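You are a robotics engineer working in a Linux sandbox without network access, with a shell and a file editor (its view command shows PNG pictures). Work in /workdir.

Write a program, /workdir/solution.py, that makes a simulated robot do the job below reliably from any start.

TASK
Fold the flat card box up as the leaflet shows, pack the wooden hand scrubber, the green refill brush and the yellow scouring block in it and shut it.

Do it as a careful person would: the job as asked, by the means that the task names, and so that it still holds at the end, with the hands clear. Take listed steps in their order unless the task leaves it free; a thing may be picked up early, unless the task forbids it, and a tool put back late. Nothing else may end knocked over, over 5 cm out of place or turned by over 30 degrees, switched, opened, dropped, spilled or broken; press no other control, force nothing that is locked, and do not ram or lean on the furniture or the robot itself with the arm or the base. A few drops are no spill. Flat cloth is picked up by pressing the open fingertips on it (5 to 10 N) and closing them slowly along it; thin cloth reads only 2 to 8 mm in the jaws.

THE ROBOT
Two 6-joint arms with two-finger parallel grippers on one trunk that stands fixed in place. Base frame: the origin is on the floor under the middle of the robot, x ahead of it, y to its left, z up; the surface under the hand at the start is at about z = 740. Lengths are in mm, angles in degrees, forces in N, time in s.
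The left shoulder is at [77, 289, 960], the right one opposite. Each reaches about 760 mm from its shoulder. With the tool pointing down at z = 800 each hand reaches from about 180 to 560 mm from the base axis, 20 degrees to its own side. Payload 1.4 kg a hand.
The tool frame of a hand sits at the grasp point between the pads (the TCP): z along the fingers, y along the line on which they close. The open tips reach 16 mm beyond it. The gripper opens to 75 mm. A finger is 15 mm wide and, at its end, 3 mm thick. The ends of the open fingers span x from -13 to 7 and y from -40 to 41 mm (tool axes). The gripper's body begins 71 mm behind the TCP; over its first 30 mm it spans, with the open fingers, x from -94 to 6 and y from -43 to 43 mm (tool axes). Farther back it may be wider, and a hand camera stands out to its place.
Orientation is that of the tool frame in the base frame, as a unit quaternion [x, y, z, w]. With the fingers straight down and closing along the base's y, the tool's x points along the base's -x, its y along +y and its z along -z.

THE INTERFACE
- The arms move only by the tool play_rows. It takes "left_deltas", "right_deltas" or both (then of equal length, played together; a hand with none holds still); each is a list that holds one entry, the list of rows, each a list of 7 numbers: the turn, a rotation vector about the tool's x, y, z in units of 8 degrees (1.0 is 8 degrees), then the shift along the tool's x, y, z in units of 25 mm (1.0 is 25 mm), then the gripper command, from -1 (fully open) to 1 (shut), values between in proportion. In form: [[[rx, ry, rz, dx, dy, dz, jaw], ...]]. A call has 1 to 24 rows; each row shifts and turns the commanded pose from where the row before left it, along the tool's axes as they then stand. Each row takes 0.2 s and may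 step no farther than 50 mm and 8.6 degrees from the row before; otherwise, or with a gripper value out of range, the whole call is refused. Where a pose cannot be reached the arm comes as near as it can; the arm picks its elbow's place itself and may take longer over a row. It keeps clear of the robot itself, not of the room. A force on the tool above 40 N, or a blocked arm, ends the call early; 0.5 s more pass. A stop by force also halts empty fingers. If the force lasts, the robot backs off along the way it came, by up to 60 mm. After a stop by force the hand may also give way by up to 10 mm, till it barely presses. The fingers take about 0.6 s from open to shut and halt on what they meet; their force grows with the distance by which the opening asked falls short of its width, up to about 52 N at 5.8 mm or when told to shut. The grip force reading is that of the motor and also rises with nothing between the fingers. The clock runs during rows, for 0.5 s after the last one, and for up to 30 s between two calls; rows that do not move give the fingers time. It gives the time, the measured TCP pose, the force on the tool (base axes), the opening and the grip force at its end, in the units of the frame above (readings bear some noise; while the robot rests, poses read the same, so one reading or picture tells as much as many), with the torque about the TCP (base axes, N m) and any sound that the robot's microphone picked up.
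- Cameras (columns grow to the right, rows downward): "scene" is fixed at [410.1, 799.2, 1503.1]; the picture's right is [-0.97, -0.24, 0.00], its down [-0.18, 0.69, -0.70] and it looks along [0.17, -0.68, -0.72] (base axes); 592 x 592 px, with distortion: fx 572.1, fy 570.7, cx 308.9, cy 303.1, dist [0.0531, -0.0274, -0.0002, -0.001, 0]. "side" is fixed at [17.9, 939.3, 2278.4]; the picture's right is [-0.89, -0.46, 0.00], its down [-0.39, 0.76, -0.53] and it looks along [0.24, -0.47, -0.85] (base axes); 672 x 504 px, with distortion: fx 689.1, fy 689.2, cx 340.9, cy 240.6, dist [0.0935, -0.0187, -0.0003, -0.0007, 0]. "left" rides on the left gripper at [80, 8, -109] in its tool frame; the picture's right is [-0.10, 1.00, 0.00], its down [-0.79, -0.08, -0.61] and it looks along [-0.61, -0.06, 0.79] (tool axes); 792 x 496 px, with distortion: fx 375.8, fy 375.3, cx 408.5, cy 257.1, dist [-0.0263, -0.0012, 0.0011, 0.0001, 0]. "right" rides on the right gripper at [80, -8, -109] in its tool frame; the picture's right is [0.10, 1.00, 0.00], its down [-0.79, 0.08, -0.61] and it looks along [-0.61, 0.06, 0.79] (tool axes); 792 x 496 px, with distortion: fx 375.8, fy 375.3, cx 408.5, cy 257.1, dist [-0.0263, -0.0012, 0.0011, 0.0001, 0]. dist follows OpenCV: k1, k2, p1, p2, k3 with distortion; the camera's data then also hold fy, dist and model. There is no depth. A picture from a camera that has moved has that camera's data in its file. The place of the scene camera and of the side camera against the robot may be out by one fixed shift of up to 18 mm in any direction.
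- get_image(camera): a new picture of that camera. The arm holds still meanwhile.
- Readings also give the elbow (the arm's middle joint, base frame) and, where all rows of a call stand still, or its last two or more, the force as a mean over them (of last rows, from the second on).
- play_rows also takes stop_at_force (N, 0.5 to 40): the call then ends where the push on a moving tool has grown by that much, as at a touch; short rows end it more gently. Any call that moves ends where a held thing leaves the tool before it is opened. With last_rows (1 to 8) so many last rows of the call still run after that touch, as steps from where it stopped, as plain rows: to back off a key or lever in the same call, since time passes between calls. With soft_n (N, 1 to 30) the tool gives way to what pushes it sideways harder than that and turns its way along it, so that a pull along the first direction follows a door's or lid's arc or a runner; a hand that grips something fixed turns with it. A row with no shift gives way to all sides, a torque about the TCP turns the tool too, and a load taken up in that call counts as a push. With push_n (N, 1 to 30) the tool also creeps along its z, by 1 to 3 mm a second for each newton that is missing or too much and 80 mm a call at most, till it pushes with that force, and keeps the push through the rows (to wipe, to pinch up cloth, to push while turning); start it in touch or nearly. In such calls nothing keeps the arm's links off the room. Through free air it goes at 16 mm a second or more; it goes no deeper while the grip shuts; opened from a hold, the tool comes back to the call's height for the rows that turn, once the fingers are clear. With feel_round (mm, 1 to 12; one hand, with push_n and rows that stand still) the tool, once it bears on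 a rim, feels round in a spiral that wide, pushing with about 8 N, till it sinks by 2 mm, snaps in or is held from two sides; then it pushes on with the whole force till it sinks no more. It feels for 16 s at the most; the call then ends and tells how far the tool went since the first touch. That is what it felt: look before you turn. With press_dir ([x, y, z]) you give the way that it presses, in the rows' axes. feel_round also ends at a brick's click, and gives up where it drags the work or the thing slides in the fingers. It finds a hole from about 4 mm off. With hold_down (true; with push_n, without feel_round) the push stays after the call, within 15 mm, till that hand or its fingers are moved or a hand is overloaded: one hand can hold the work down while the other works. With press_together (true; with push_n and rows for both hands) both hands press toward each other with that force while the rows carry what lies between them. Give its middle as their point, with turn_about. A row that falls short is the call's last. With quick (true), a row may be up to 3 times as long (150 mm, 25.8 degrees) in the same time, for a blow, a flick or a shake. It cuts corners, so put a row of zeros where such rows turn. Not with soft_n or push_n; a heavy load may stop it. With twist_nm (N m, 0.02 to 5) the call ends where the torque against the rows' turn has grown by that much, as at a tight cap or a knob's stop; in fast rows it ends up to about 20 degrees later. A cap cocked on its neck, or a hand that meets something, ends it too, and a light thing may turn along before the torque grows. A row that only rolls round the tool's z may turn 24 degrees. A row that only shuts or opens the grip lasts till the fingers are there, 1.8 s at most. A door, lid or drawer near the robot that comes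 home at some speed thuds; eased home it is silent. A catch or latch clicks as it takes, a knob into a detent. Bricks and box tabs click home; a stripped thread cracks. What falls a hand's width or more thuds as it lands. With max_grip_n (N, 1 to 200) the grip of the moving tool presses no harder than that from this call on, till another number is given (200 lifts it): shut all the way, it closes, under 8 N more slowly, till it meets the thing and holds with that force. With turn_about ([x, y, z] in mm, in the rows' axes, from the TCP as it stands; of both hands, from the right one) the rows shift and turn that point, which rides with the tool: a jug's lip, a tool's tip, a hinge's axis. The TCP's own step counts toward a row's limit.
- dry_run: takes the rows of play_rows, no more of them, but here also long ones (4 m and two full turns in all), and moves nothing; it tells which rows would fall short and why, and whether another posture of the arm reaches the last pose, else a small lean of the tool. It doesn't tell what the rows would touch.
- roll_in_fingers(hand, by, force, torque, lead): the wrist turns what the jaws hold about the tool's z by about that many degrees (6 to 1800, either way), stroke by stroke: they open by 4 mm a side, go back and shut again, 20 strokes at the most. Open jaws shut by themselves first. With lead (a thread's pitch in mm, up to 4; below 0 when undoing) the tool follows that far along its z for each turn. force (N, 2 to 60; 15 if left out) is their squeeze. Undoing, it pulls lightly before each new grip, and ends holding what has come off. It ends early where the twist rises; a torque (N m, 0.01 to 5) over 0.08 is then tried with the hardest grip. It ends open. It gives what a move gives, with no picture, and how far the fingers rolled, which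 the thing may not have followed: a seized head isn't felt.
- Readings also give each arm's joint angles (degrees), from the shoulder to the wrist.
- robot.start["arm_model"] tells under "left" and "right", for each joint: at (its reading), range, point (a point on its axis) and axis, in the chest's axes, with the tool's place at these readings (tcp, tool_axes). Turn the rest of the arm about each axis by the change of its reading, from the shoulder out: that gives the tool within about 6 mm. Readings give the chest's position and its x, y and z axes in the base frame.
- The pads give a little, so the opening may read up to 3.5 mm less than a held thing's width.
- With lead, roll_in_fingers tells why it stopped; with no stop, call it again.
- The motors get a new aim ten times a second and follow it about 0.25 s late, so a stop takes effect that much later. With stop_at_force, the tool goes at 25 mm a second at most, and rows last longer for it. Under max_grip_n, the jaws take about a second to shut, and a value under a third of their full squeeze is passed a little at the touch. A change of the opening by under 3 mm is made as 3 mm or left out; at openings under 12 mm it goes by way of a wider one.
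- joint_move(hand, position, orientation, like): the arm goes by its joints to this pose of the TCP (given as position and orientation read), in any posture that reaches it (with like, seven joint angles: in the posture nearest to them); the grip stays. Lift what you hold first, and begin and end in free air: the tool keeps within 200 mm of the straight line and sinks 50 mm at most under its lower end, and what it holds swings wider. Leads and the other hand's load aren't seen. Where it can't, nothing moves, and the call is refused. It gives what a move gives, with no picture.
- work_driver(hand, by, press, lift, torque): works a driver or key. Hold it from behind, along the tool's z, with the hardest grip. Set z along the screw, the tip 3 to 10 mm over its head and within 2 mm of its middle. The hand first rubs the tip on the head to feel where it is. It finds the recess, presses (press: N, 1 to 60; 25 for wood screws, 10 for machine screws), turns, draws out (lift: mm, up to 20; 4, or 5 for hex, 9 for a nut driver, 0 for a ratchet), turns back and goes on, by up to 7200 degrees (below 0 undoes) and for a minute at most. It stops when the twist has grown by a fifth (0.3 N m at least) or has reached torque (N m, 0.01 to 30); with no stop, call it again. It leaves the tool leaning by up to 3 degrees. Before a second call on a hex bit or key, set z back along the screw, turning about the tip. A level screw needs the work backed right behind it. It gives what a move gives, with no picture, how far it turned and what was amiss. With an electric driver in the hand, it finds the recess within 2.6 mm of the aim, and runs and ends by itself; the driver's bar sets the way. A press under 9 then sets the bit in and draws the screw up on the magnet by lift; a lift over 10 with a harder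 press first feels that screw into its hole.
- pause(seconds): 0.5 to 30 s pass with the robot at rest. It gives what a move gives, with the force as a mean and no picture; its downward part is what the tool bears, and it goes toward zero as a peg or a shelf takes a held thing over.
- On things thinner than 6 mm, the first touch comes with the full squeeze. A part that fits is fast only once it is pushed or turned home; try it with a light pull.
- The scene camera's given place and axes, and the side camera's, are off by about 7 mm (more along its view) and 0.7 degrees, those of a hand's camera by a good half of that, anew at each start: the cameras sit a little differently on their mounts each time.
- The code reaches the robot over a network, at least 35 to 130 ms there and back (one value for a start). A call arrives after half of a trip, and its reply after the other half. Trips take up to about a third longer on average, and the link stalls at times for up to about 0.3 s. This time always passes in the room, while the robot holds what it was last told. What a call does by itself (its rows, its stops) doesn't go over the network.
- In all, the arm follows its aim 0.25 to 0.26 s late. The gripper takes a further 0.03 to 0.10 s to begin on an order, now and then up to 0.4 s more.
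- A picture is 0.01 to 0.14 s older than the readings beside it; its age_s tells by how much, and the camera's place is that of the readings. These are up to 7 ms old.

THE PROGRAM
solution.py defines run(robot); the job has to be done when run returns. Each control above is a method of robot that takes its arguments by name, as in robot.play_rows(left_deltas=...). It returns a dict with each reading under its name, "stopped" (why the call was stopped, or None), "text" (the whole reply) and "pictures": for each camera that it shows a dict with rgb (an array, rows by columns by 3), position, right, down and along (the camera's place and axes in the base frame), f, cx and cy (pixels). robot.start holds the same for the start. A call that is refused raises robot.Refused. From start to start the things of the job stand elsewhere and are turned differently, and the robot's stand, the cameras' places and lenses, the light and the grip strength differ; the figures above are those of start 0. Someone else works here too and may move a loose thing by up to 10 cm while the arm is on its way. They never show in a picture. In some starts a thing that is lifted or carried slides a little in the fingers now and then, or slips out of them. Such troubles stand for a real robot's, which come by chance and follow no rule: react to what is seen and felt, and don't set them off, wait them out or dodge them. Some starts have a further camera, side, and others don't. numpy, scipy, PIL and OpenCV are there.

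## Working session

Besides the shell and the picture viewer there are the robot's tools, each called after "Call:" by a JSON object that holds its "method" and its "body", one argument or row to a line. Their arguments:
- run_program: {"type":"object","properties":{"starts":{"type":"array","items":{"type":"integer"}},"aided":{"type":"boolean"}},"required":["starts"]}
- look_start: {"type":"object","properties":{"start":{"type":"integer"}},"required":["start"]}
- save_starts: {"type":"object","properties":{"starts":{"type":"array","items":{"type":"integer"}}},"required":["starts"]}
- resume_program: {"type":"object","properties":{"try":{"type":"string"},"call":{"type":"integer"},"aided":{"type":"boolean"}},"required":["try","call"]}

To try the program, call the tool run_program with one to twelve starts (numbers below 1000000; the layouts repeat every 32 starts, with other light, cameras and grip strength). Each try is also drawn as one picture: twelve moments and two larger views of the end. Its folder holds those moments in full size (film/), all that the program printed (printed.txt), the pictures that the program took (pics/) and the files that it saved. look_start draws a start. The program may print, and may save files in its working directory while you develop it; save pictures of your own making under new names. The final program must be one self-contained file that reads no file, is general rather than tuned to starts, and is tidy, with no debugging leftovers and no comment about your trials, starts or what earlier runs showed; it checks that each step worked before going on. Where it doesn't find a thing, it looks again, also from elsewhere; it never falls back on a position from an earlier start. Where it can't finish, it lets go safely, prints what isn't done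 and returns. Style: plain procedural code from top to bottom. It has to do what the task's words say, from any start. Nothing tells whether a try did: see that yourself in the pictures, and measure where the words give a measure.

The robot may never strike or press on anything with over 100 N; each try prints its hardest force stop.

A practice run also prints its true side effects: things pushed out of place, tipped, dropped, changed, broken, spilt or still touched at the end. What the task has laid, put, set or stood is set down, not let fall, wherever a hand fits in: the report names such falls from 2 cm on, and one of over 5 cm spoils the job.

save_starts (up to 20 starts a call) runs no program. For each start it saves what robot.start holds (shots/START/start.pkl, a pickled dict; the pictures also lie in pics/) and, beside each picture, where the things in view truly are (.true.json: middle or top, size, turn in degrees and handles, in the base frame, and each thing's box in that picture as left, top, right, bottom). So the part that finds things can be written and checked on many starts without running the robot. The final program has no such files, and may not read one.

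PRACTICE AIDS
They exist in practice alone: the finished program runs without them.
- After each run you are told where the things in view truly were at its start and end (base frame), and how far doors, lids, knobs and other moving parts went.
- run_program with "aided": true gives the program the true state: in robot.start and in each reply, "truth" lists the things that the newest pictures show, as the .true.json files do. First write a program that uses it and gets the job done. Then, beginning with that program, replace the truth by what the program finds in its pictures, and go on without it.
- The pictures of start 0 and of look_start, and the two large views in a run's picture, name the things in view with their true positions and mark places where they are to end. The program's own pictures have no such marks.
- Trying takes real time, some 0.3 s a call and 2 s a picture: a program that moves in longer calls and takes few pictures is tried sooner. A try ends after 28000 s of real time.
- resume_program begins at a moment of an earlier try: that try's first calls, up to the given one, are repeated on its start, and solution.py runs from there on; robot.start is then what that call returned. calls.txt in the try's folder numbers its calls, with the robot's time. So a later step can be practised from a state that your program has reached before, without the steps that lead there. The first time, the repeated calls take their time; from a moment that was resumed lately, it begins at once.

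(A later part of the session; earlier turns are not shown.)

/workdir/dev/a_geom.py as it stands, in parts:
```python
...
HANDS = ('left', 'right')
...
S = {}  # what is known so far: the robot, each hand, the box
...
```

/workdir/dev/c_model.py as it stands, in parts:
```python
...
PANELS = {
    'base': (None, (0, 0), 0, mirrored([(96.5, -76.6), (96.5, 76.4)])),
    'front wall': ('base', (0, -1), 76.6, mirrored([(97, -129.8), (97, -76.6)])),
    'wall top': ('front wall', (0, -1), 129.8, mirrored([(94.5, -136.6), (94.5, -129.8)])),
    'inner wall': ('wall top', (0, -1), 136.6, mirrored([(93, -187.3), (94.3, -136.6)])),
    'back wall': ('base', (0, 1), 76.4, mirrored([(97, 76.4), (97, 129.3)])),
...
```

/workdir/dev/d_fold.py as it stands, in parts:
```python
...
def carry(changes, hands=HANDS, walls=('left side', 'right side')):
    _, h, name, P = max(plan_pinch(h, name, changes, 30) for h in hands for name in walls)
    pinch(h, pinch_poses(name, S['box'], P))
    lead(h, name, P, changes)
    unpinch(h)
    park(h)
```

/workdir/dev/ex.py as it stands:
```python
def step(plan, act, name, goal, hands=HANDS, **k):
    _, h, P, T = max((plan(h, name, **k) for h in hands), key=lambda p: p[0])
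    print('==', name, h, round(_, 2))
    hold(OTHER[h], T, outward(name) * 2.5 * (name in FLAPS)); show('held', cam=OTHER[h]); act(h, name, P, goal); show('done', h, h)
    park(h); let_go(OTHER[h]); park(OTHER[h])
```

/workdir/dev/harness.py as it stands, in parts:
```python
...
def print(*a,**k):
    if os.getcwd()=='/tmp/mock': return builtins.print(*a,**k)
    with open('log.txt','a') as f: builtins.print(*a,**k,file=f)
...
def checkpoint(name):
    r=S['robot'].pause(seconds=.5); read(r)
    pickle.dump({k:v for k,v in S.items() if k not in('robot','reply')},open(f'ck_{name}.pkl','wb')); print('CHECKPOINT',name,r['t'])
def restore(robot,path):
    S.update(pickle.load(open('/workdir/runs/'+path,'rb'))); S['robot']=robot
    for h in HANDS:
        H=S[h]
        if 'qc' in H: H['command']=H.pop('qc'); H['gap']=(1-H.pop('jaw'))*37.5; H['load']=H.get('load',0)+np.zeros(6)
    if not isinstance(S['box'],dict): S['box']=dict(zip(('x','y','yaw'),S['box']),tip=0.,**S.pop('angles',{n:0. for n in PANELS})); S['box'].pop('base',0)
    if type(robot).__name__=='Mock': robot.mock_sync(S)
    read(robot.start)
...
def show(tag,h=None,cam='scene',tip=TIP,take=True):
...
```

```bash
cd /workdir/dev && cat harness.py ex.py off.py b.sh mock.py pr.sh ck.sh sheet.py; cat e16.py
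```

```text
import os, pickle
np.set_printoptions(suppress=True, linewidth=200, precision=1)
import builtins
def print(*a,**k):
    if os.getcwd()=='/tmp/mock': return builtins.print(*a,**k)
    with open('log.txt','a') as f: builtins.print(*a,**k,file=f)
def snap(cam):
    g=S['robot'].get_image(camera=cam); S['truth']={t['name']:t for t in g.get('truth',[])}
    return g['pictures'][cam]
def checkpoint(name):
    r=S['robot'].pause(seconds=.5); read(r)
    pickle.dump({k:v for k,v in S.items() if k not in('robot','reply')},open(f'ck_{name}.pkl','wb')); print('CHECKPOINT',name,r['t'])
def restore(robot,path):
    S.update(pickle.load(open('/workdir/runs/'+path,'rb'))); S['robot']=robot
    for h in HANDS:
        H=S[h]
        if 'qc' in H: H['command']=H.pop('qc'); H['gap']=(1-H.pop('jaw'))*37.5; H['load']=H.get('load',0)+np.zeros(6)
    if not isinstance(S['box'],dict): S['box']=dict(zip(('x','y','yaw'),S['box']),tip=0.,**S.pop('angles',{n:0. for n in PANELS})); S['box'].pop('base',0)
    if type(robot).__name__=='Mock': robot.mock_sync(S)
    read(robot.start)
SHORT={'left side':'LS','right side':'RS','left front ear':'LF','right front ear':'RF','left back ear':'LB','right back ear':'RB','front wall':'FW','wall top':'WT','inner wall':'IW','back wall':'BW','lid':'LID','lid flap':'FL','left lid wing':'LW','right lid wing':'RW'}
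def show(tag,h=None,cam='scene',tip=TIP,take=True):
    o=tag
    if cam:
        pic=snap(cam); T=S['truth']
        k=len([f for f in os.listdir('.') if f.startswith('s') and f.endswith('.png')])
        cv2.imwrite('s%02d_%s.png'%(k,tag.replace(' ','_')),pic['rgb'][...,::-1])
        b=T.get('flat card box')
        if b: o+=' box %s %s t%s'%([int(v) for v in b['centre']],b['yaw'],b['tilt'])
        now={n:T['flat card box '+n]['now'] for n in SHORT if 'flat card box '+n in T}
        o+=' '+' '.join('%s=%.0f'%(SHORT[n],v) for n,v in now.items() if abs(v)>.9)
        if take and type(S['robot']).__name__!='Mock':
            S['box'].update(now); K=('x','y','yaw','tip'); seen={n:T[k]['centre'] for n in PANELS for k in ['flat card box'+(' '+n)*(n!='base')] if k in T}
            def f(x):
                Ps=panel_poses(state(dict(zip(K,x))))
                return np.concatenate([apply(Ps[n],[*(np.min(PANELS[n][3],0)+np.max(PANELS[n][3],0))/2,1.5])-c for n,c in seen.items()]+[(x-x0)*.01])
            x0=np.array([S['box'][k] for k in K],float); x=least_squares(f,x0,loss='soft_l1').x
            if abs(x[3])<1.5: x[3]=0
            if b and b['tilt']<2: x=np.array([*b['centre'][:2],b['yaw'],0.])
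            if norm((x-x0)[:2])>1.8 or abs(x-x0)[2:].max()>.9: S['box'].update(zip(K,x)); o+=' MOVED %s'%x
    if h: o+=' tip %s F %s'%(apply(inv(blank_pose())@true_pose(h),tip).round(1),(blank_pose()[:3,:3].T@np.array(S['reply'][h+'_wrist_force'])).round(1))
    print(o)

def step(plan, act, name, goal, hands=HANDS, **k):
    _, h, P, T = max((plan(h, name, **k) for h in hands), key=lambda p: p[0])
    print('==', name, h, round(_, 2))
    hold(OTHER[h], T, outward(name) * 2.5 * (name in FLAPS)); show('held', cam=OTHER[h]); act(h, name, P, goal); show('done', h, h)
    park(h); let_go(OTHER[h]); park(OTHER[h])

import pickle,sys,time
exec(''.join(open('/workdir/dev/'+f).read() for f in ('a_geom.py','b_move.py','c_model.py','d_fold.py')))
np.set_printoptions(suppress=True,precision=1,linewidth=200)
for h in HANDS: S[h]=dict(cal=np.zeros(12),q=np.array([-30,0,95,70,90,0.]),gap=0,load=np.zeros(6))
S['box']=dict(x=400.,y=105.,yaw=-95.,tip=0.,**{n:0. for n in PANELS if n!='base'})
TRAY={**{n:90. for n in PANELS if 'side' in n or 'ear' in n},'front wall':90,'wall top':70,'inner wall':108}
#!/bin/bash
./mk.sh a_geom.py b_move.py c_model.py d_fold.py harness.py ex.py $1
import sys,pickle,os,numpy as np
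from scipy.spatial.transform import Rotation as Rot
class Mock:
    class Refused(Exception): pass
    def __init__(s,n,g):
        s.g=g; s.start=pickle.load(open(f'/workdir/shots/{n}/start.pkl','rb')); s.r=dict(s.start); s.n=0; s.rows=0
        from vlib import truth
        s.T=list(truth(n).values()); s.start['truth']=s.T; s.c={}
        for h in g['HANDS']:
            s.c[h]=g['shift'](s.r[h+'_position']); s.c[h][:3,:3]=Rot.from_quat(s.r[h+'_orientation']).as_matrix()
        s.q={h:g['ik'](h,s.c[h]) for h in s.c}
    def play_rows(s,**k):
        g=s.g; s.r=dict(s.r); s.n+=1; s.r['stopped']=None
        for h in s.c:
            for row in k.get(h+'_deltas',[[]])[0]:
                row=np.array(row); s.rows+=1; assert np.linalg.norm(row[3:6])<=2 and np.linalg.norm(row[:3])*8<=8.6 and abs(row[6])<=1
                s.c[h]=s.c[h]@g['shift'](row[3:6]*25)@g['turn'](row[:3]*8); q=g['ik'](h,s.c[h])
                if g['margin'](q)<0.01: print('MOCK: limit',h,q.round())
                s.q[h]=np.clip(s.q[h],q-g['FRICTION'],q+g['FRICTION']); s.r[h+'_finger_gap']=(1-row[6])*37.5
            T=g['fk'](h,s.q[h])
            s.r[h+'_position']=list(T[:3,3]);s.r[h+'_orientation']=list(Rot.from_matrix(T[:3,:3]).as_quat());s.r[h+'_joint angles']=list(np.insert(s.q[h],2,0))
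        return s.r
    def mock_sync(s,S):
        for h in s.c: s.c[h]=s.g['fk'](h,S[h]['command']); s.q[h]=S[h]['q']
        s.start=s.play_rows()
    def joint_move(s,**k): return s.r
    def pause(s,seconds): return s.r
    def get_image(s,camera): return dict(pictures=s.start['pictures'],truth=s.T)
if __name__=='__main__':
    os.makedirs('/tmp/mock',exist_ok=True); os.chdir('/tmp/mock'); os.system('rm -f s*.png'); g={}; exec(open('/workdir/solution.py').read(),g); m=Mock(int(sys.argv[1]),g); g['run'](m); print('calls',m.n,'rows',m.rows)
#!/bin/bash
# newest run's prints, shortened
d=$(ls -d /workdir/runs/${1:-}*|tail -1); grep -vE '^\s+(~|\^|File "<|File "/opt)' $d/log.txt | grep -E "${2:-.}" | cut -c1-${3:-230}
#!/bin/bash
# list checkpoints of a run with call numbers
d=$(ls -d /workdir/runs/$1*|head -1); grep CHECKPOINT $d/log.txt | while read a n t; do echo "$d ck_$n call $(awk -v t=$t '$2==t{print $1}' $d/calls.txt|tail -1)"; done
import sys,glob,cv2,numpy as np
# usage: sheet.py run pattern [cols] [cellw] [x0 y0 x1 y1]
d=sorted(glob.glob('/workdir/runs/%s*'%sys.argv[1]))[0]; F=[]
for p in sys.argv[2].split(','): F+=sorted(glob.glob(d+'/'+p+'*.png'))
cols=int(sys.argv[3]) if len(sys.argv)>3 else 3; w=int(sys.argv[4]) if len(sys.argv)>4 else 520
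ims=[]
for f in F:
    im=cv2.imread(f)
    if len(sys.argv)>5: x0,y0,x1,y1=map(int,sys.argv[5:9]); im=im[y0:y1,x0:x1]
    im=(255*(im/255.)**.75).astype(np.uint8); im=cv2.resize(im,(w,int(im.shape[0]*w/im.shape[1])),interpolation=cv2.INTER_CUBIC if w>im.shape[1] else cv2.INTER_AREA)
    cv2.putText(im,f.split('/')[-1][:-4],(4,16),0,.55,(0,255,255),1,cv2.LINE_AA); ims.append(im)
h=max(i.shape[0] for i in ims); W=np.zeros((h*((len(ims)+cols-1)//cols),w*min(cols,len(ims)),3),np.uint8)
for k,im in enumerate(ims): W[k//cols*h:k//cols*h+im.shape[0],k%cols*w:k%cols*w+w]=im
cv2.imwrite('/tmp/a.png',W)


def run(robot):
    restore(robot, '039_start12/ck_seated.pkl')
    S['angles'].update({'front wall': 90, 'wall top': 90, 'inner wall': 90})
    h = 'left'
    T = box_pose() @ shift([-25, -30, 20]) @ rz(-90) @ ry(-10) @ DOWN @ shift(-TIP)
    print(joints(h, T), T[:3, 0])
    travel(h, joints(h, backed(T, 70)), 75); go(h, T, exact=True); show('inside', h, h, take=False)
    go(h, backed(T, 70)); park(h)
    h = 'right'
    T = pusher('front wall', face('front wall', S['angles'], 9, 0, -5), 0, 0, np.array(-1), 0)
    print(joints(h, T))
    travel(h, joints(h, backed(T, 70)), 30); go(h, T, exact=True); show('around', h, h, take=False)
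    for gap in (12, 9, 6, 0, 14):
        set_gap(h, gap); show('gap %d %.1f %.0fN' % (gap, S['reply'][h + '_finger_gap'], S['reply'][h + '_gripper_force']), h, h, take=False)
    set_gap(h, 30)
    go(h, backed(T, 70)); show('done', h, h); park(h); checkpoint('seated')
```

```bash
cd /workdir/dev && cat > e17.py <<'EOF'


def run(robot):
    restore(robot, '040_start12/ck_seated.pkl')
    S['box'].update({n: 90. for n in PANELS if 'side' in n or 'ear' in n}, **{'front wall': 90, 'wall top': 70, 'inner wall': 108})
    print(S['box'])
    show('begin')
    changes = [{'tip': 92, 'back wall': 92}, {'tip': 48, 'back wall': 48}]
    carry(changes)
    show('tipped'); checkpoint('tipped')
    carry([{'x': 300, 'y': 100, 'yaw': -92}])
    show('turned'); checkpoint('wingplace')
EOF
./b.sh e17.py && OPENBLAS_NUM_THREADS=1 python3 mock.py 12 | cut -c1-200
```

```text
{'x': np.float64(413.0), 'y': np.float64(131.0), 'yaw': np.float64(-12.0), 'tip': 0.0, 'front wall': 90, 'wall top': 70, 'inner wall': 108, 'back wall': -0.1, 'lid': 0.1, 'lid flap': 0.0, 'left side':
begin box [370, 119, 741] -96.0 t0 
pinch left left side [ 30. -14.  26.   1.] -0.61
pinch left right side [ 30.  45. -49.  -1.] -5.57
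pinch right left side [ 30. -45.  55.  -0.] -47.0
pinch right right side [ 30. -45. -46.   0.] -69.69
gap 0.0
lead 0N box [370, 119, 741] -96.0 t0  tip [-96.5  30.3  53.7] F [ 0.2 -0.1 -0.4]
lead 0N box [370, 119, 741] -96.0 t0  tip [-96.5  54.3  67.5] F [ 0.2 -0.1 -0.4]
lead 0N box [370, 119, 741] -96.0 t0  tip [-96.5  81.9  70.9] F [ 0.2 -0.1 -0.4]
lead 0N box [370, 119, 741] -96.0 t0  tip [-96.5 108.6  63.3] F [ 0.2 -0.1 -0.4]
lead 0N box [370, 119, 741] -96.0 t0  tip [-96.5  83.1  70.8] F [ 0.2 -0.1 -0.4]
lead 0N box [370, 119, 741] -96.0 t0  tip [-96.5  56.6  68.3] F [ 0.2 -0.1 -0.4]
tipped box [370, 119, 741] -96.0 t0 
CHECKPOINT tipped 0.0
pinch left left side [30. -5. 35.  1.] -0.09
pinch left right side [ 30.  29. -45.  -1.] -0.18
pinch right left side [30. 45. 55.  0.] -12.55
pinch right right side [ 30. -45. -55.   0.] -14.71
gap 0.0
lead 0N box [370, 119, 741] -96.0 t0  tip [-99.3  67.4  74.8] F [ 0.2 -0.1 -0.4]
lead 0N box [370, 119, 741] -96.0 t0  tip [-93.3  73.9  74.8] F [ 0.2 -0.1 -0.4]
lead 0N box [370, 119, 741] -96.0 t0  tip [-82.3  68.6  74.8] F [ 0.2 -0.1 -0.4]
lead 0N box [370, 119, 741] -96.0 t0  tip [-70.8  50.   74.8] F [ 0.2 -0.1 -0.4]
turned box [370, 119, 741] -96.0 t0 
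CHECKPOINT wingplace 0.0
calls 36 rows 225
```

Call:
{"method": "resume_program", "body": {
  "try": "040_start12",
  "call": 534,
  "aided": true
}}

```text
start 12: the program ran to its end; ended at 964 s after 55 calls; force stops 0; side effects: none; picture: runs/041_start12/film.png
truly, at the start (base frame, mm): flat card box middle [370.0, 119.0, 741.0], turned -96.0 degrees; wooden hand scrubber middle [410.0, -338.0, 754.0], turned 14.0 degrees; flat card box inside top [372.0, 119.0, 743.0], turned -96.0 degrees; green refill brush middle [397.0, -254.0, 754.0], turned -170.0 degrees; yellow scouring block middle [379.0, -171.0, 754.0], turned 7.0 degrees; flat card box right front ear middle [255.0, 7.0, 741.0], turned to -0.0 degrees (shut 90.0, open 0.0); flat card box front wall middle [267.0, 130.0, 741.0], turned to -0.0 degrees (shut 90.0, open 0.0); flat card box right side middle [357.0, -3.0, 741.0], turned to 0.0 degrees (shut 90.0, open 0.0); flat card box wall top middle [237.0, 133.0, 741.0], turned to -0.0 degrees (shut 90.0, open 0.0); flat card box inner wall middle [208.0, 136.0, 741.0], turned to -0.0 degrees (shut 90.0, open 0.0); flat card box right back ear middle [459.0, -14.0, 741.0], turned to 0.0 degrees (shut 90.0, open 0.0); grey order tray middle [395.0, -254.0, 746.0], turned 10.0 degrees; flat card box left front ear middle [281.0, 252.0, 741.0], turned to -0.0 degrees (shut 90.0, open 0.0); flat card box back wall middle [473.0, 108.0, 741.0], turned to -0.0 degrees (shut 90.0, open 0.0); flat card box left side middle [383.0, 242.0, 741.0], turned to 0.0 degrees (shut 90.0, open 0.0); flat card box left back ear middle [485.0, 231.0, 741.0], turned to 0.0 degrees (shut 90.0, open 0.0)
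truly, at the end (base frame, mm): flat card box middle [316.0, 100.0, 785.0], turned -92.0 degrees; wooden hand scrubber middle [410.0, -338.0, 754.0], turned 14.0 degrees; flat card box inside top [318.0, 100.0, 785.0], turned -92.0 degrees; green refill brush middle [397.0, -254.0, 754.0], turned -170.0 degrees; yellow scouring block middle [379.0, -171.0, 754.0], turned 7.0 degrees; flat card box left front ear middle [273.0, 170.0, 849.0], turned to 89.6 degrees (shut 90.0, open 0.0); flat card box left side middle [334.0, 197.0, 807.0], turned to 88.3 degrees (shut 90.0, open 0.0); grey order tray middle [395.0, -254.0, 746.0], turned 10.0 degrees; flat card box wall top middle [286.0, 101.0, 871.0], turned to 69.9 degrees (shut 90.0, open 0.0); flat card box front wall middle [268.0, 102.0, 851.0], turned to 89.6 degrees (shut 90.0, open 0.0); flat card box inner wall middle [276.0, 102.0, 848.0], turned to 105.8 degrees (shut 90.0, open 0.0); flat card box left back ear middle [394.0, 165.0, 766.0], turned to 88.6 degrees (shut 90.0, open 0.0); tea towel middle [591.0, 582.0, 760.0], its own corners [[704.0, 507.0, 769.0], [704.0, 656.0, 745.0], [490.0, 656.0, 745.0], [482.0, 511.0, 764.0]], 25% lying open; white towel tub middle [593.0, 580.0, 765.0], turned -90.0 degrees; flat card box left lid wing middle [511.0, 205.0, 742.0], turned to 1.1 degrees (shut 90.0, open 0.0)
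truly, parts that move: flat card box right front ear turns from 90 (shut) to 0 (open) degrees: -0 at the start, -0 to -0 on the way, -0 at the end; flat card box front wall turns from 90 (shut) to 0 (open) degrees: -0 at the start, -0 to 90 on the way, 89.6 at the end; flat card box right side turns from 90 (shut) to 0 (open) degrees: 0 at the start, 0 to 89.7 on the way, 89.1 at the end; flat card box wall top turns from 90 (shut) to 0 (open) degrees: -0 at the start, -0 to 71 on the way, 69.9 at the end; flat card box inner wall turns from 90 (shut) to 0 (open) degrees: -0 at the start, -0 to 109.4 on the way, 105.8 at the end; flat card box right back ear turns from 90 (shut) to 0 (open) degrees: 0 at the start, 0 to 90 on the way, 86.2 at the end; flat card box left front ear turns from 90 (shut) to 0 (open) degrees: -0 at the start, -0 to 89.6 on the way, 89.6 at the end; flat card box back wall turns from 90 (shut) to 0 (open) degrees: -0 at the start, -0.6 to 90.5 on the way, 34.8 at the end
```

```bash
cd /workdir/dev && ./pr.sh 041 . 220; ./ck.sh 041
```

```text
{'x': np.float64(413.0), 'y': np.float64(131.0), 'yaw': np.float64(-12.0), 'tip': 0.0, 'front wall': 90, 'wall top': 70, 'inner wall': 108, 'back wall': -0.1, 'lid': 0.1, 'lid flap': 0.0, 'left side': 90.0, 'left front e
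begin box [413, 132, 742] -12.0 t0 LS=90 LB=90 RB=87
pinch left left side [ 30. -15.  26.   1.] -0.61
pinch left right side [ 30.  45. -49.  -1.] -5.57
pinch right left side [ 30. -45.  55.  -0.] -47.09
pinch right right side [ 30. -45. -46.   0.] -69.69
gap 2.0
lead 3N box [413, 142, 770] -12.0 t22 LS=90 RS=90 LF=90 LB=90 RB=87 FW=90 WT=70 IW=108 BW=22 tip [-96.4  34.3  52.9] F [-2.9  0.8  7.1]
lead 3N box [417, 159, 795] -12.0 t45 LS=90 RS=90 LF=90 LB=89 RB=86 FW=90 WT=70 IW=108 BW=45 tip [-96.2  58.9  66.9] F [ 0.8  4.1 10.6]
lead 3N box [422, 176, 814] -12.0 t69 LS=90 RS=89 LF=90 LB=89 RB=88 FW=90 WT=70 IW=108 BW=69 tip [-96.6  80.6  70.3] F [-2.3  1.1  2. ]
lead 4N box [430, 205, 821] -11.0 t92 LS=90 RS=89 LF=90 LB=90 RB=90 FW=90 WT=70 IW=108 BW=90 LID=2 tip [-95.2 106.7  65.1] F [-2.8 -1.6  6.1]
lead 4N box [423, 176, 815] -13.0 t70 LS=90 RS=89 LF=90 LB=89 RB=88 FW=90 WT=70 IW=107 BW=70 LW=1 tip [-95.3  83.3  70.5] F [ 0.4 -0.9 -0.9]
lead 2N box [417, 154, 798] -14.0 t47 LS=88 RS=89 LF=90 LB=89 RB=86 FW=90 WT=70 IW=107 BW=47 LW=1 tip [-96.1  58.9  67.8] F [ 3.5  1.8 -1. ]
tipped box [414, 145, 786] -13.0 t35 LS=88 LF=90 LB=89 FW=90 WT=70 IW=107 BW=36 LW=1 MOVED [410.7 131.1 -13.7  35.3]
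CHECKPOINT tipped 931.1
pinch left left side [30.  1. 19.  1.] -0.03
pinch left right side [ 30.  22. -31.  -1.] -0.09
pinch right left side [30. 45. 55.  0.] -7.01
pinch right right side [ 30. -45. -55.  -0.] -9.61
gap 2.0
lead 0N box [387, 135, 786] -33.0 t35 LS=88 RS=89 LF=90 LB=89 RB=86 FW=90 WT=70 IW=106 BW=35 LW=1 tip [-108.2   46.9   70.1] F [-3.8  0.5 -0.4]
lead 2N box [365, 126, 785] -53.0 t35 LS=88 RS=89 LF=90 LB=89 RB=86 FW=90 WT=70 IW=106 BW=35 LW=1 tip [-107.1   57.5   70.2] F [ 3.1  1.2 -0.5]
lead 1N box [341, 114, 785] -73.0 t34 LS=88 RS=89 LF=90 LB=89 RB=86 FW=90 WT=70 IW=106 BW=35 LW=1 tip [-100.    57.6   70.8] F [-4.3  0.1  1.5]
lead 1N box [315, 100, 785] -92.0 t34 LS=88 RS=89 LF=90 LB=89 RB=86 FW=90 WT=70 IW=106 BW=35 LW=1 tip [-89.6  45.1  71.1] F [-2.7  0.7  1.3]
turned box [316, 100, 785] -92.0 t35 LS=88 LF=90 LB=89 FW=90 WT=70 IW=106 LW=1 MOVED [302.  100.6 -92.6  34.5]
CHECKPOINT wingplace 963.8
/workdir/runs/041_start12 ck_tipped call 565
/workdir/runs/041_start12 ck_wingplace call 589
```

View /workdir/runs/041_start12/film.png

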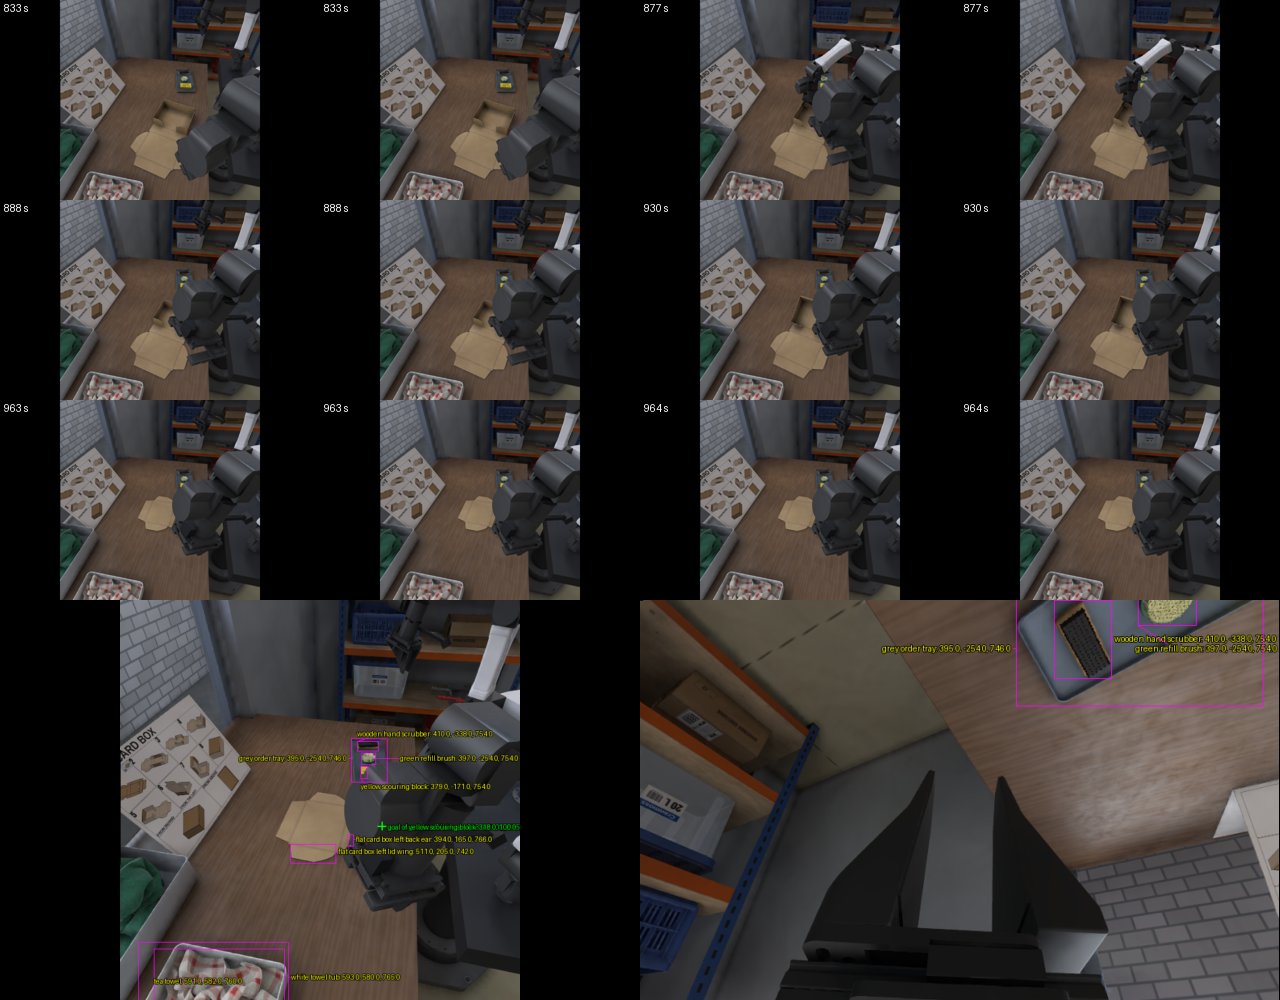

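```bash
cd /workdir/dev
cat > e18.py <<'EOF'


def run(robot):
    restore(robot, '041_start12/ck_wingplace.pkl')
    print({k: round(float(v)) for k, v in S['box'].items()})
    S['box']['back wall'] = S['box']['tip']
    for h in HANDS:
        step(plan_side, fold_side, h + ' lid wing', 162, [h])
        checkpoint(h + 'wing')
EOF
./b.sh e18.py && OPENBLAS_NUM_THREADS=1 python3 mock.py 12 | cut -c1-200 | grep -v ' box '
```

```text
{'x': 302, 'y': 101, 'yaw': -93, 'tip': 35, 'front wall': 90, 'wall top': 70, 'inner wall': 106, 'back wall': 36, 'lid': 0, 'lid flap': 0, 'left side': 88, 'left front ear': 90, 'left back ear': 89, '
hold right [ 14. -25.  24.  61. 173.] -0.29
left lid wing left [   8.   -1.    1. -211.   38.] -0.0
== left lid wing left -0.29
bears tip [-72.9 209.5   2.4] F [ 0.1  0.2 -0.4]
CHECKPOINT leftwing 0.0
hold left [ -1. -32. 130. -50. 179.] -0.44
right lid wing right [  9.   7.  -0. 207.  39.] -0.02
== right lid wing right -0.46
bears tip [ 64.  211.2  17.1] F [ 0.2 -0.5 -0.2]
CHECKPOINT rightwing 0.0
calls 92 rows 651
```

Call:
{"method": "resume_program", "body": {
  "try": "041_start12",
  "call": 589,
  "aided": true
}}

```text
start 12: the program crashed; ended at 1039 s after 55 calls; force stops 0; side effects: order box lid is still touched; picture: runs/042_start12/film.png
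truly, at the start (base frame, mm): flat card box middle [370.0, 119.0, 741.0], turned -96.0 degrees; wooden hand scrubber middle [410.0, -338.0, 754.0], turned 14.0 degrees; flat card box inside top [372.0, 119.0, 743.0], turned -96.0 degrees; green refill brush middle [397.0, -254.0, 754.0], turned -170.0 degrees; yellow scouring block middle [379.0, -171.0, 754.0], turned 7.0 degrees; flat card box right front ear middle [255.0, 7.0, 741.0], turned to -0.0 degrees (shut 90.0, open 0.0); flat card box front wall middle [267.0, 130.0, 741.0], turned to -0.0 degrees (shut 90.0, open 0.0); flat card box right side middle [357.0, -3.0, 741.0], turned to 0.0 degrees (shut 90.0, open 0.0); flat card box wall top middle [237.0, 133.0, 741.0], turned to -0.0 degrees (shut 90.0, open 0.0); flat card box inner wall middle [208.0, 136.0, 741.0], turned to -0.0 degrees (shut 90.0, open 0.0); flat card box right back ear middle [459.0, -14.0, 741.0], turned to 0.0 degrees (shut 90.0, open 0.0); grey order tray middle [395.0, -254.0, 746.0], turned 10.0 degrees; flat card box left front ear middle [281.0, 252.0, 741.0], turned to -0.0 degrees (shut 90.0, open 0.0); flat card box back wall middle [473.0, 108.0, 741.0], turned to -0.0 degrees (shut 90.0, open 0.0); flat card box left side middle [383.0, 242.0, 741.0], turned to 0.0 degrees (shut 90.0, open 0.0); flat card box left back ear middle [485.0, 231.0, 741.0], turned to 0.0 degrees (shut 90.0, open 0.0)
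truly, at the end (base frame, mm): flat card box middle [317.0, 101.0, 785.0], turned -93.0 degrees; wooden hand scrubber middle [410.0, -338.0, 754.0], turned 14.0 degrees; flat card box inside top [319.0, 101.0, 785.0], turned -93.0 degrees; green refill brush middle [397.0, -254.0, 754.0], turned -170.0 degrees; yellow scouring block middle [379.0, -171.0, 754.0], turned 7.0 degrees; flat card box lid middle [504.0, 92.0, 741.0], turned to 0.0 degrees (shut 90.0, open 0.0); flat card box right lid wing middle [502.0, -20.0, 742.0], turned to 0.4 degrees (shut 90.0, open 0.0); flat card box left lid wing middle [512.0, 185.0, 762.0], turned to 86.0 degrees (shut 90.0, open 0.0); flat card box right back ear middle [391.0, 29.0, 765.0], turned to 86.2 degrees (shut 90.0, open 0.0); flat card box back wall middle [406.0, 97.0, 741.0], turned to 34.7 degrees (shut 90.0, open 0.0); flat card box lid flap middle [598.0, 88.0, 742.0], turned to 0.0 degrees (shut 90.0, open 0.0); flat card box left back ear middle [396.0, 166.0, 766.0], turned to 88.6 degrees (shut 90.0, open 0.0); flat card box right side middle [327.0, 3.0, 807.0], turned to 86.8 degrees (shut 90.0, open 0.0); flat card box left side middle [337.0, 198.0, 807.0], turned to 88.2 degrees (shut 90.0, open 0.0); flat card box inner wall middle [281.0, 103.0, 876.0], turned to 63.2 degrees (shut 90.0, open 0.0); flat card box front wall middle [253.0, 105.0, 855.0], turned to 53.3 degrees (shut 90.0, open 0.0)
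truly, parts that move: flat card box right front ear turns from 90 (shut) to 0 (open) degrees: -0 at the start, -0 to -0 on the way, -0 at the end; flat card box front wall turns from 90 (shut) to 0 (open) degrees: -0 at the start, -0 to 53.3 on the way, 53.3 at the end; flat card box right side turns from 90 (shut) to 0 (open) degrees: 0 at the start, 0 to 89.7 on the way, 86.8 at the end; flat card box wall top turns from 90 (shut) to 0 (open) degrees: -0 at the start, -0 to 70 on the way, 52.4 at the end; flat card box inner wall turns from 90 (shut) to 0 (open) degrees: -0 at the start, -0 to 108.7 on the way, 63.2 at the end; flat card box right back ear turns from 90 (shut) to 0 (open) degrees: 0 at the start, 0 to 90 on the way, 86.2 at the end; flat card box left front ear turns from 90 (shut) to 0 (open) degrees: -0 at the start, -0 to -0 on the way, -0 at the end; flat card box back wall turns from 90 (shut) to 0 (open) degrees: -0 at the start, -0.1 to 90.5 on the way, 34.7 at the end
Traceback (most recent call last):
  File "solution.py", line 928, in run
    step(plan_side, fold_side, h + ' lid wing', 162, [h])
    ~~~~^^^^^^^^^^^^^^^^^^^^^^^^^^^^^^^^^^^^^^^^^^^^^^^^^
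  File "solution.py", line 918, in step
    hold(OTHER[h], T, outward(name) * 2.5 * (name in FLAPS)); show('held', cam=OTHER[h]); act(h, name, P, goal); show('done', h, h)
                                                                                          ~~~^^^^^^^^^^^^^^^^^^
  File "solution.py", line 702, in fold_side
    force = servo(h, side_poses(name, P, aim + step * np.array([.25, .5, .75, 1])), most=14, point=finger)
  File "solution.py", line 291, in servo
    raise Setback(f'the {h} hand met more than a crease')
<run_path>.Setback: the left hand met more than a crease
```

```bash
cd /workdir/dev && ./pr.sh 042 . 260; ls ../runs/042_start12; python3 sheet.py 042 s0 3 440
```

```text
{'x': 302, 'y': 101, 'yaw': -93, 'tip': 35, 'front wall': 90, 'wall top': 70, 'inner wall': 106, 'back wall': 36, 'lid': 0, 'lid flap': 0, 'left side': 88, 'left front ear': 90, 'left back ear': 89, 'left lid wing': 1, 'right side': 90, 'right front ear': 90, 
hold right [ 14. -25.  24.  61. 173.] -0.29
left lid wing left [   8.   -1.    1. -211.   38.] -0.0
== left lid wing left -0.29
held box [316, 100, 785] -92.0 t35 LS=88 RS=89 LB=89 RB=86 WT=70 IW=105 BW=35 LW=1
bears tip [-136.8  209.3    4.5] F [-11.3  -8.3   3.1]
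pried box [317, 101, 785] -93.0 t35 LS=88 RS=87 LB=89 RB=86 WT=52 IW=63 BW=35 LW=29 tip [-130.2  209.6   27.4] F [-12.2   1.   -0.9]
off box [317, 101, 785] -93.0 t35 LS=88 RS=87 LB=89 RB=86 WT=52 IW=63 BW=35 LW=11 MOVED [302.9 102.2 -92.8  34.6] tip [-159.4  209.8   27.2] F [ 0.9  7.  -1. ]
under box [317, 101, 785] -93.0 t35 LS=88 RS=87 LB=89 RB=86 WT=52 IW=63 BW=35 LW=11 tip [-145.6  213.5    6.2] F [-3.8  5.2  8.3]
 [12 17 52N] [32 29 20N] [52 37 21N] [72 51 39N] [92 66 18N] [112 92 31N] [122 104 31N] [132 112 34N] [142 121 25N] [152 133 21N] [162 146 18N] [162 0 18N]
calls.txt
film
film.png
log.txt
pics
printed.txt
s00_held.png
s01_pried.png
s02_off.png
s03_under.png
solution.py
```

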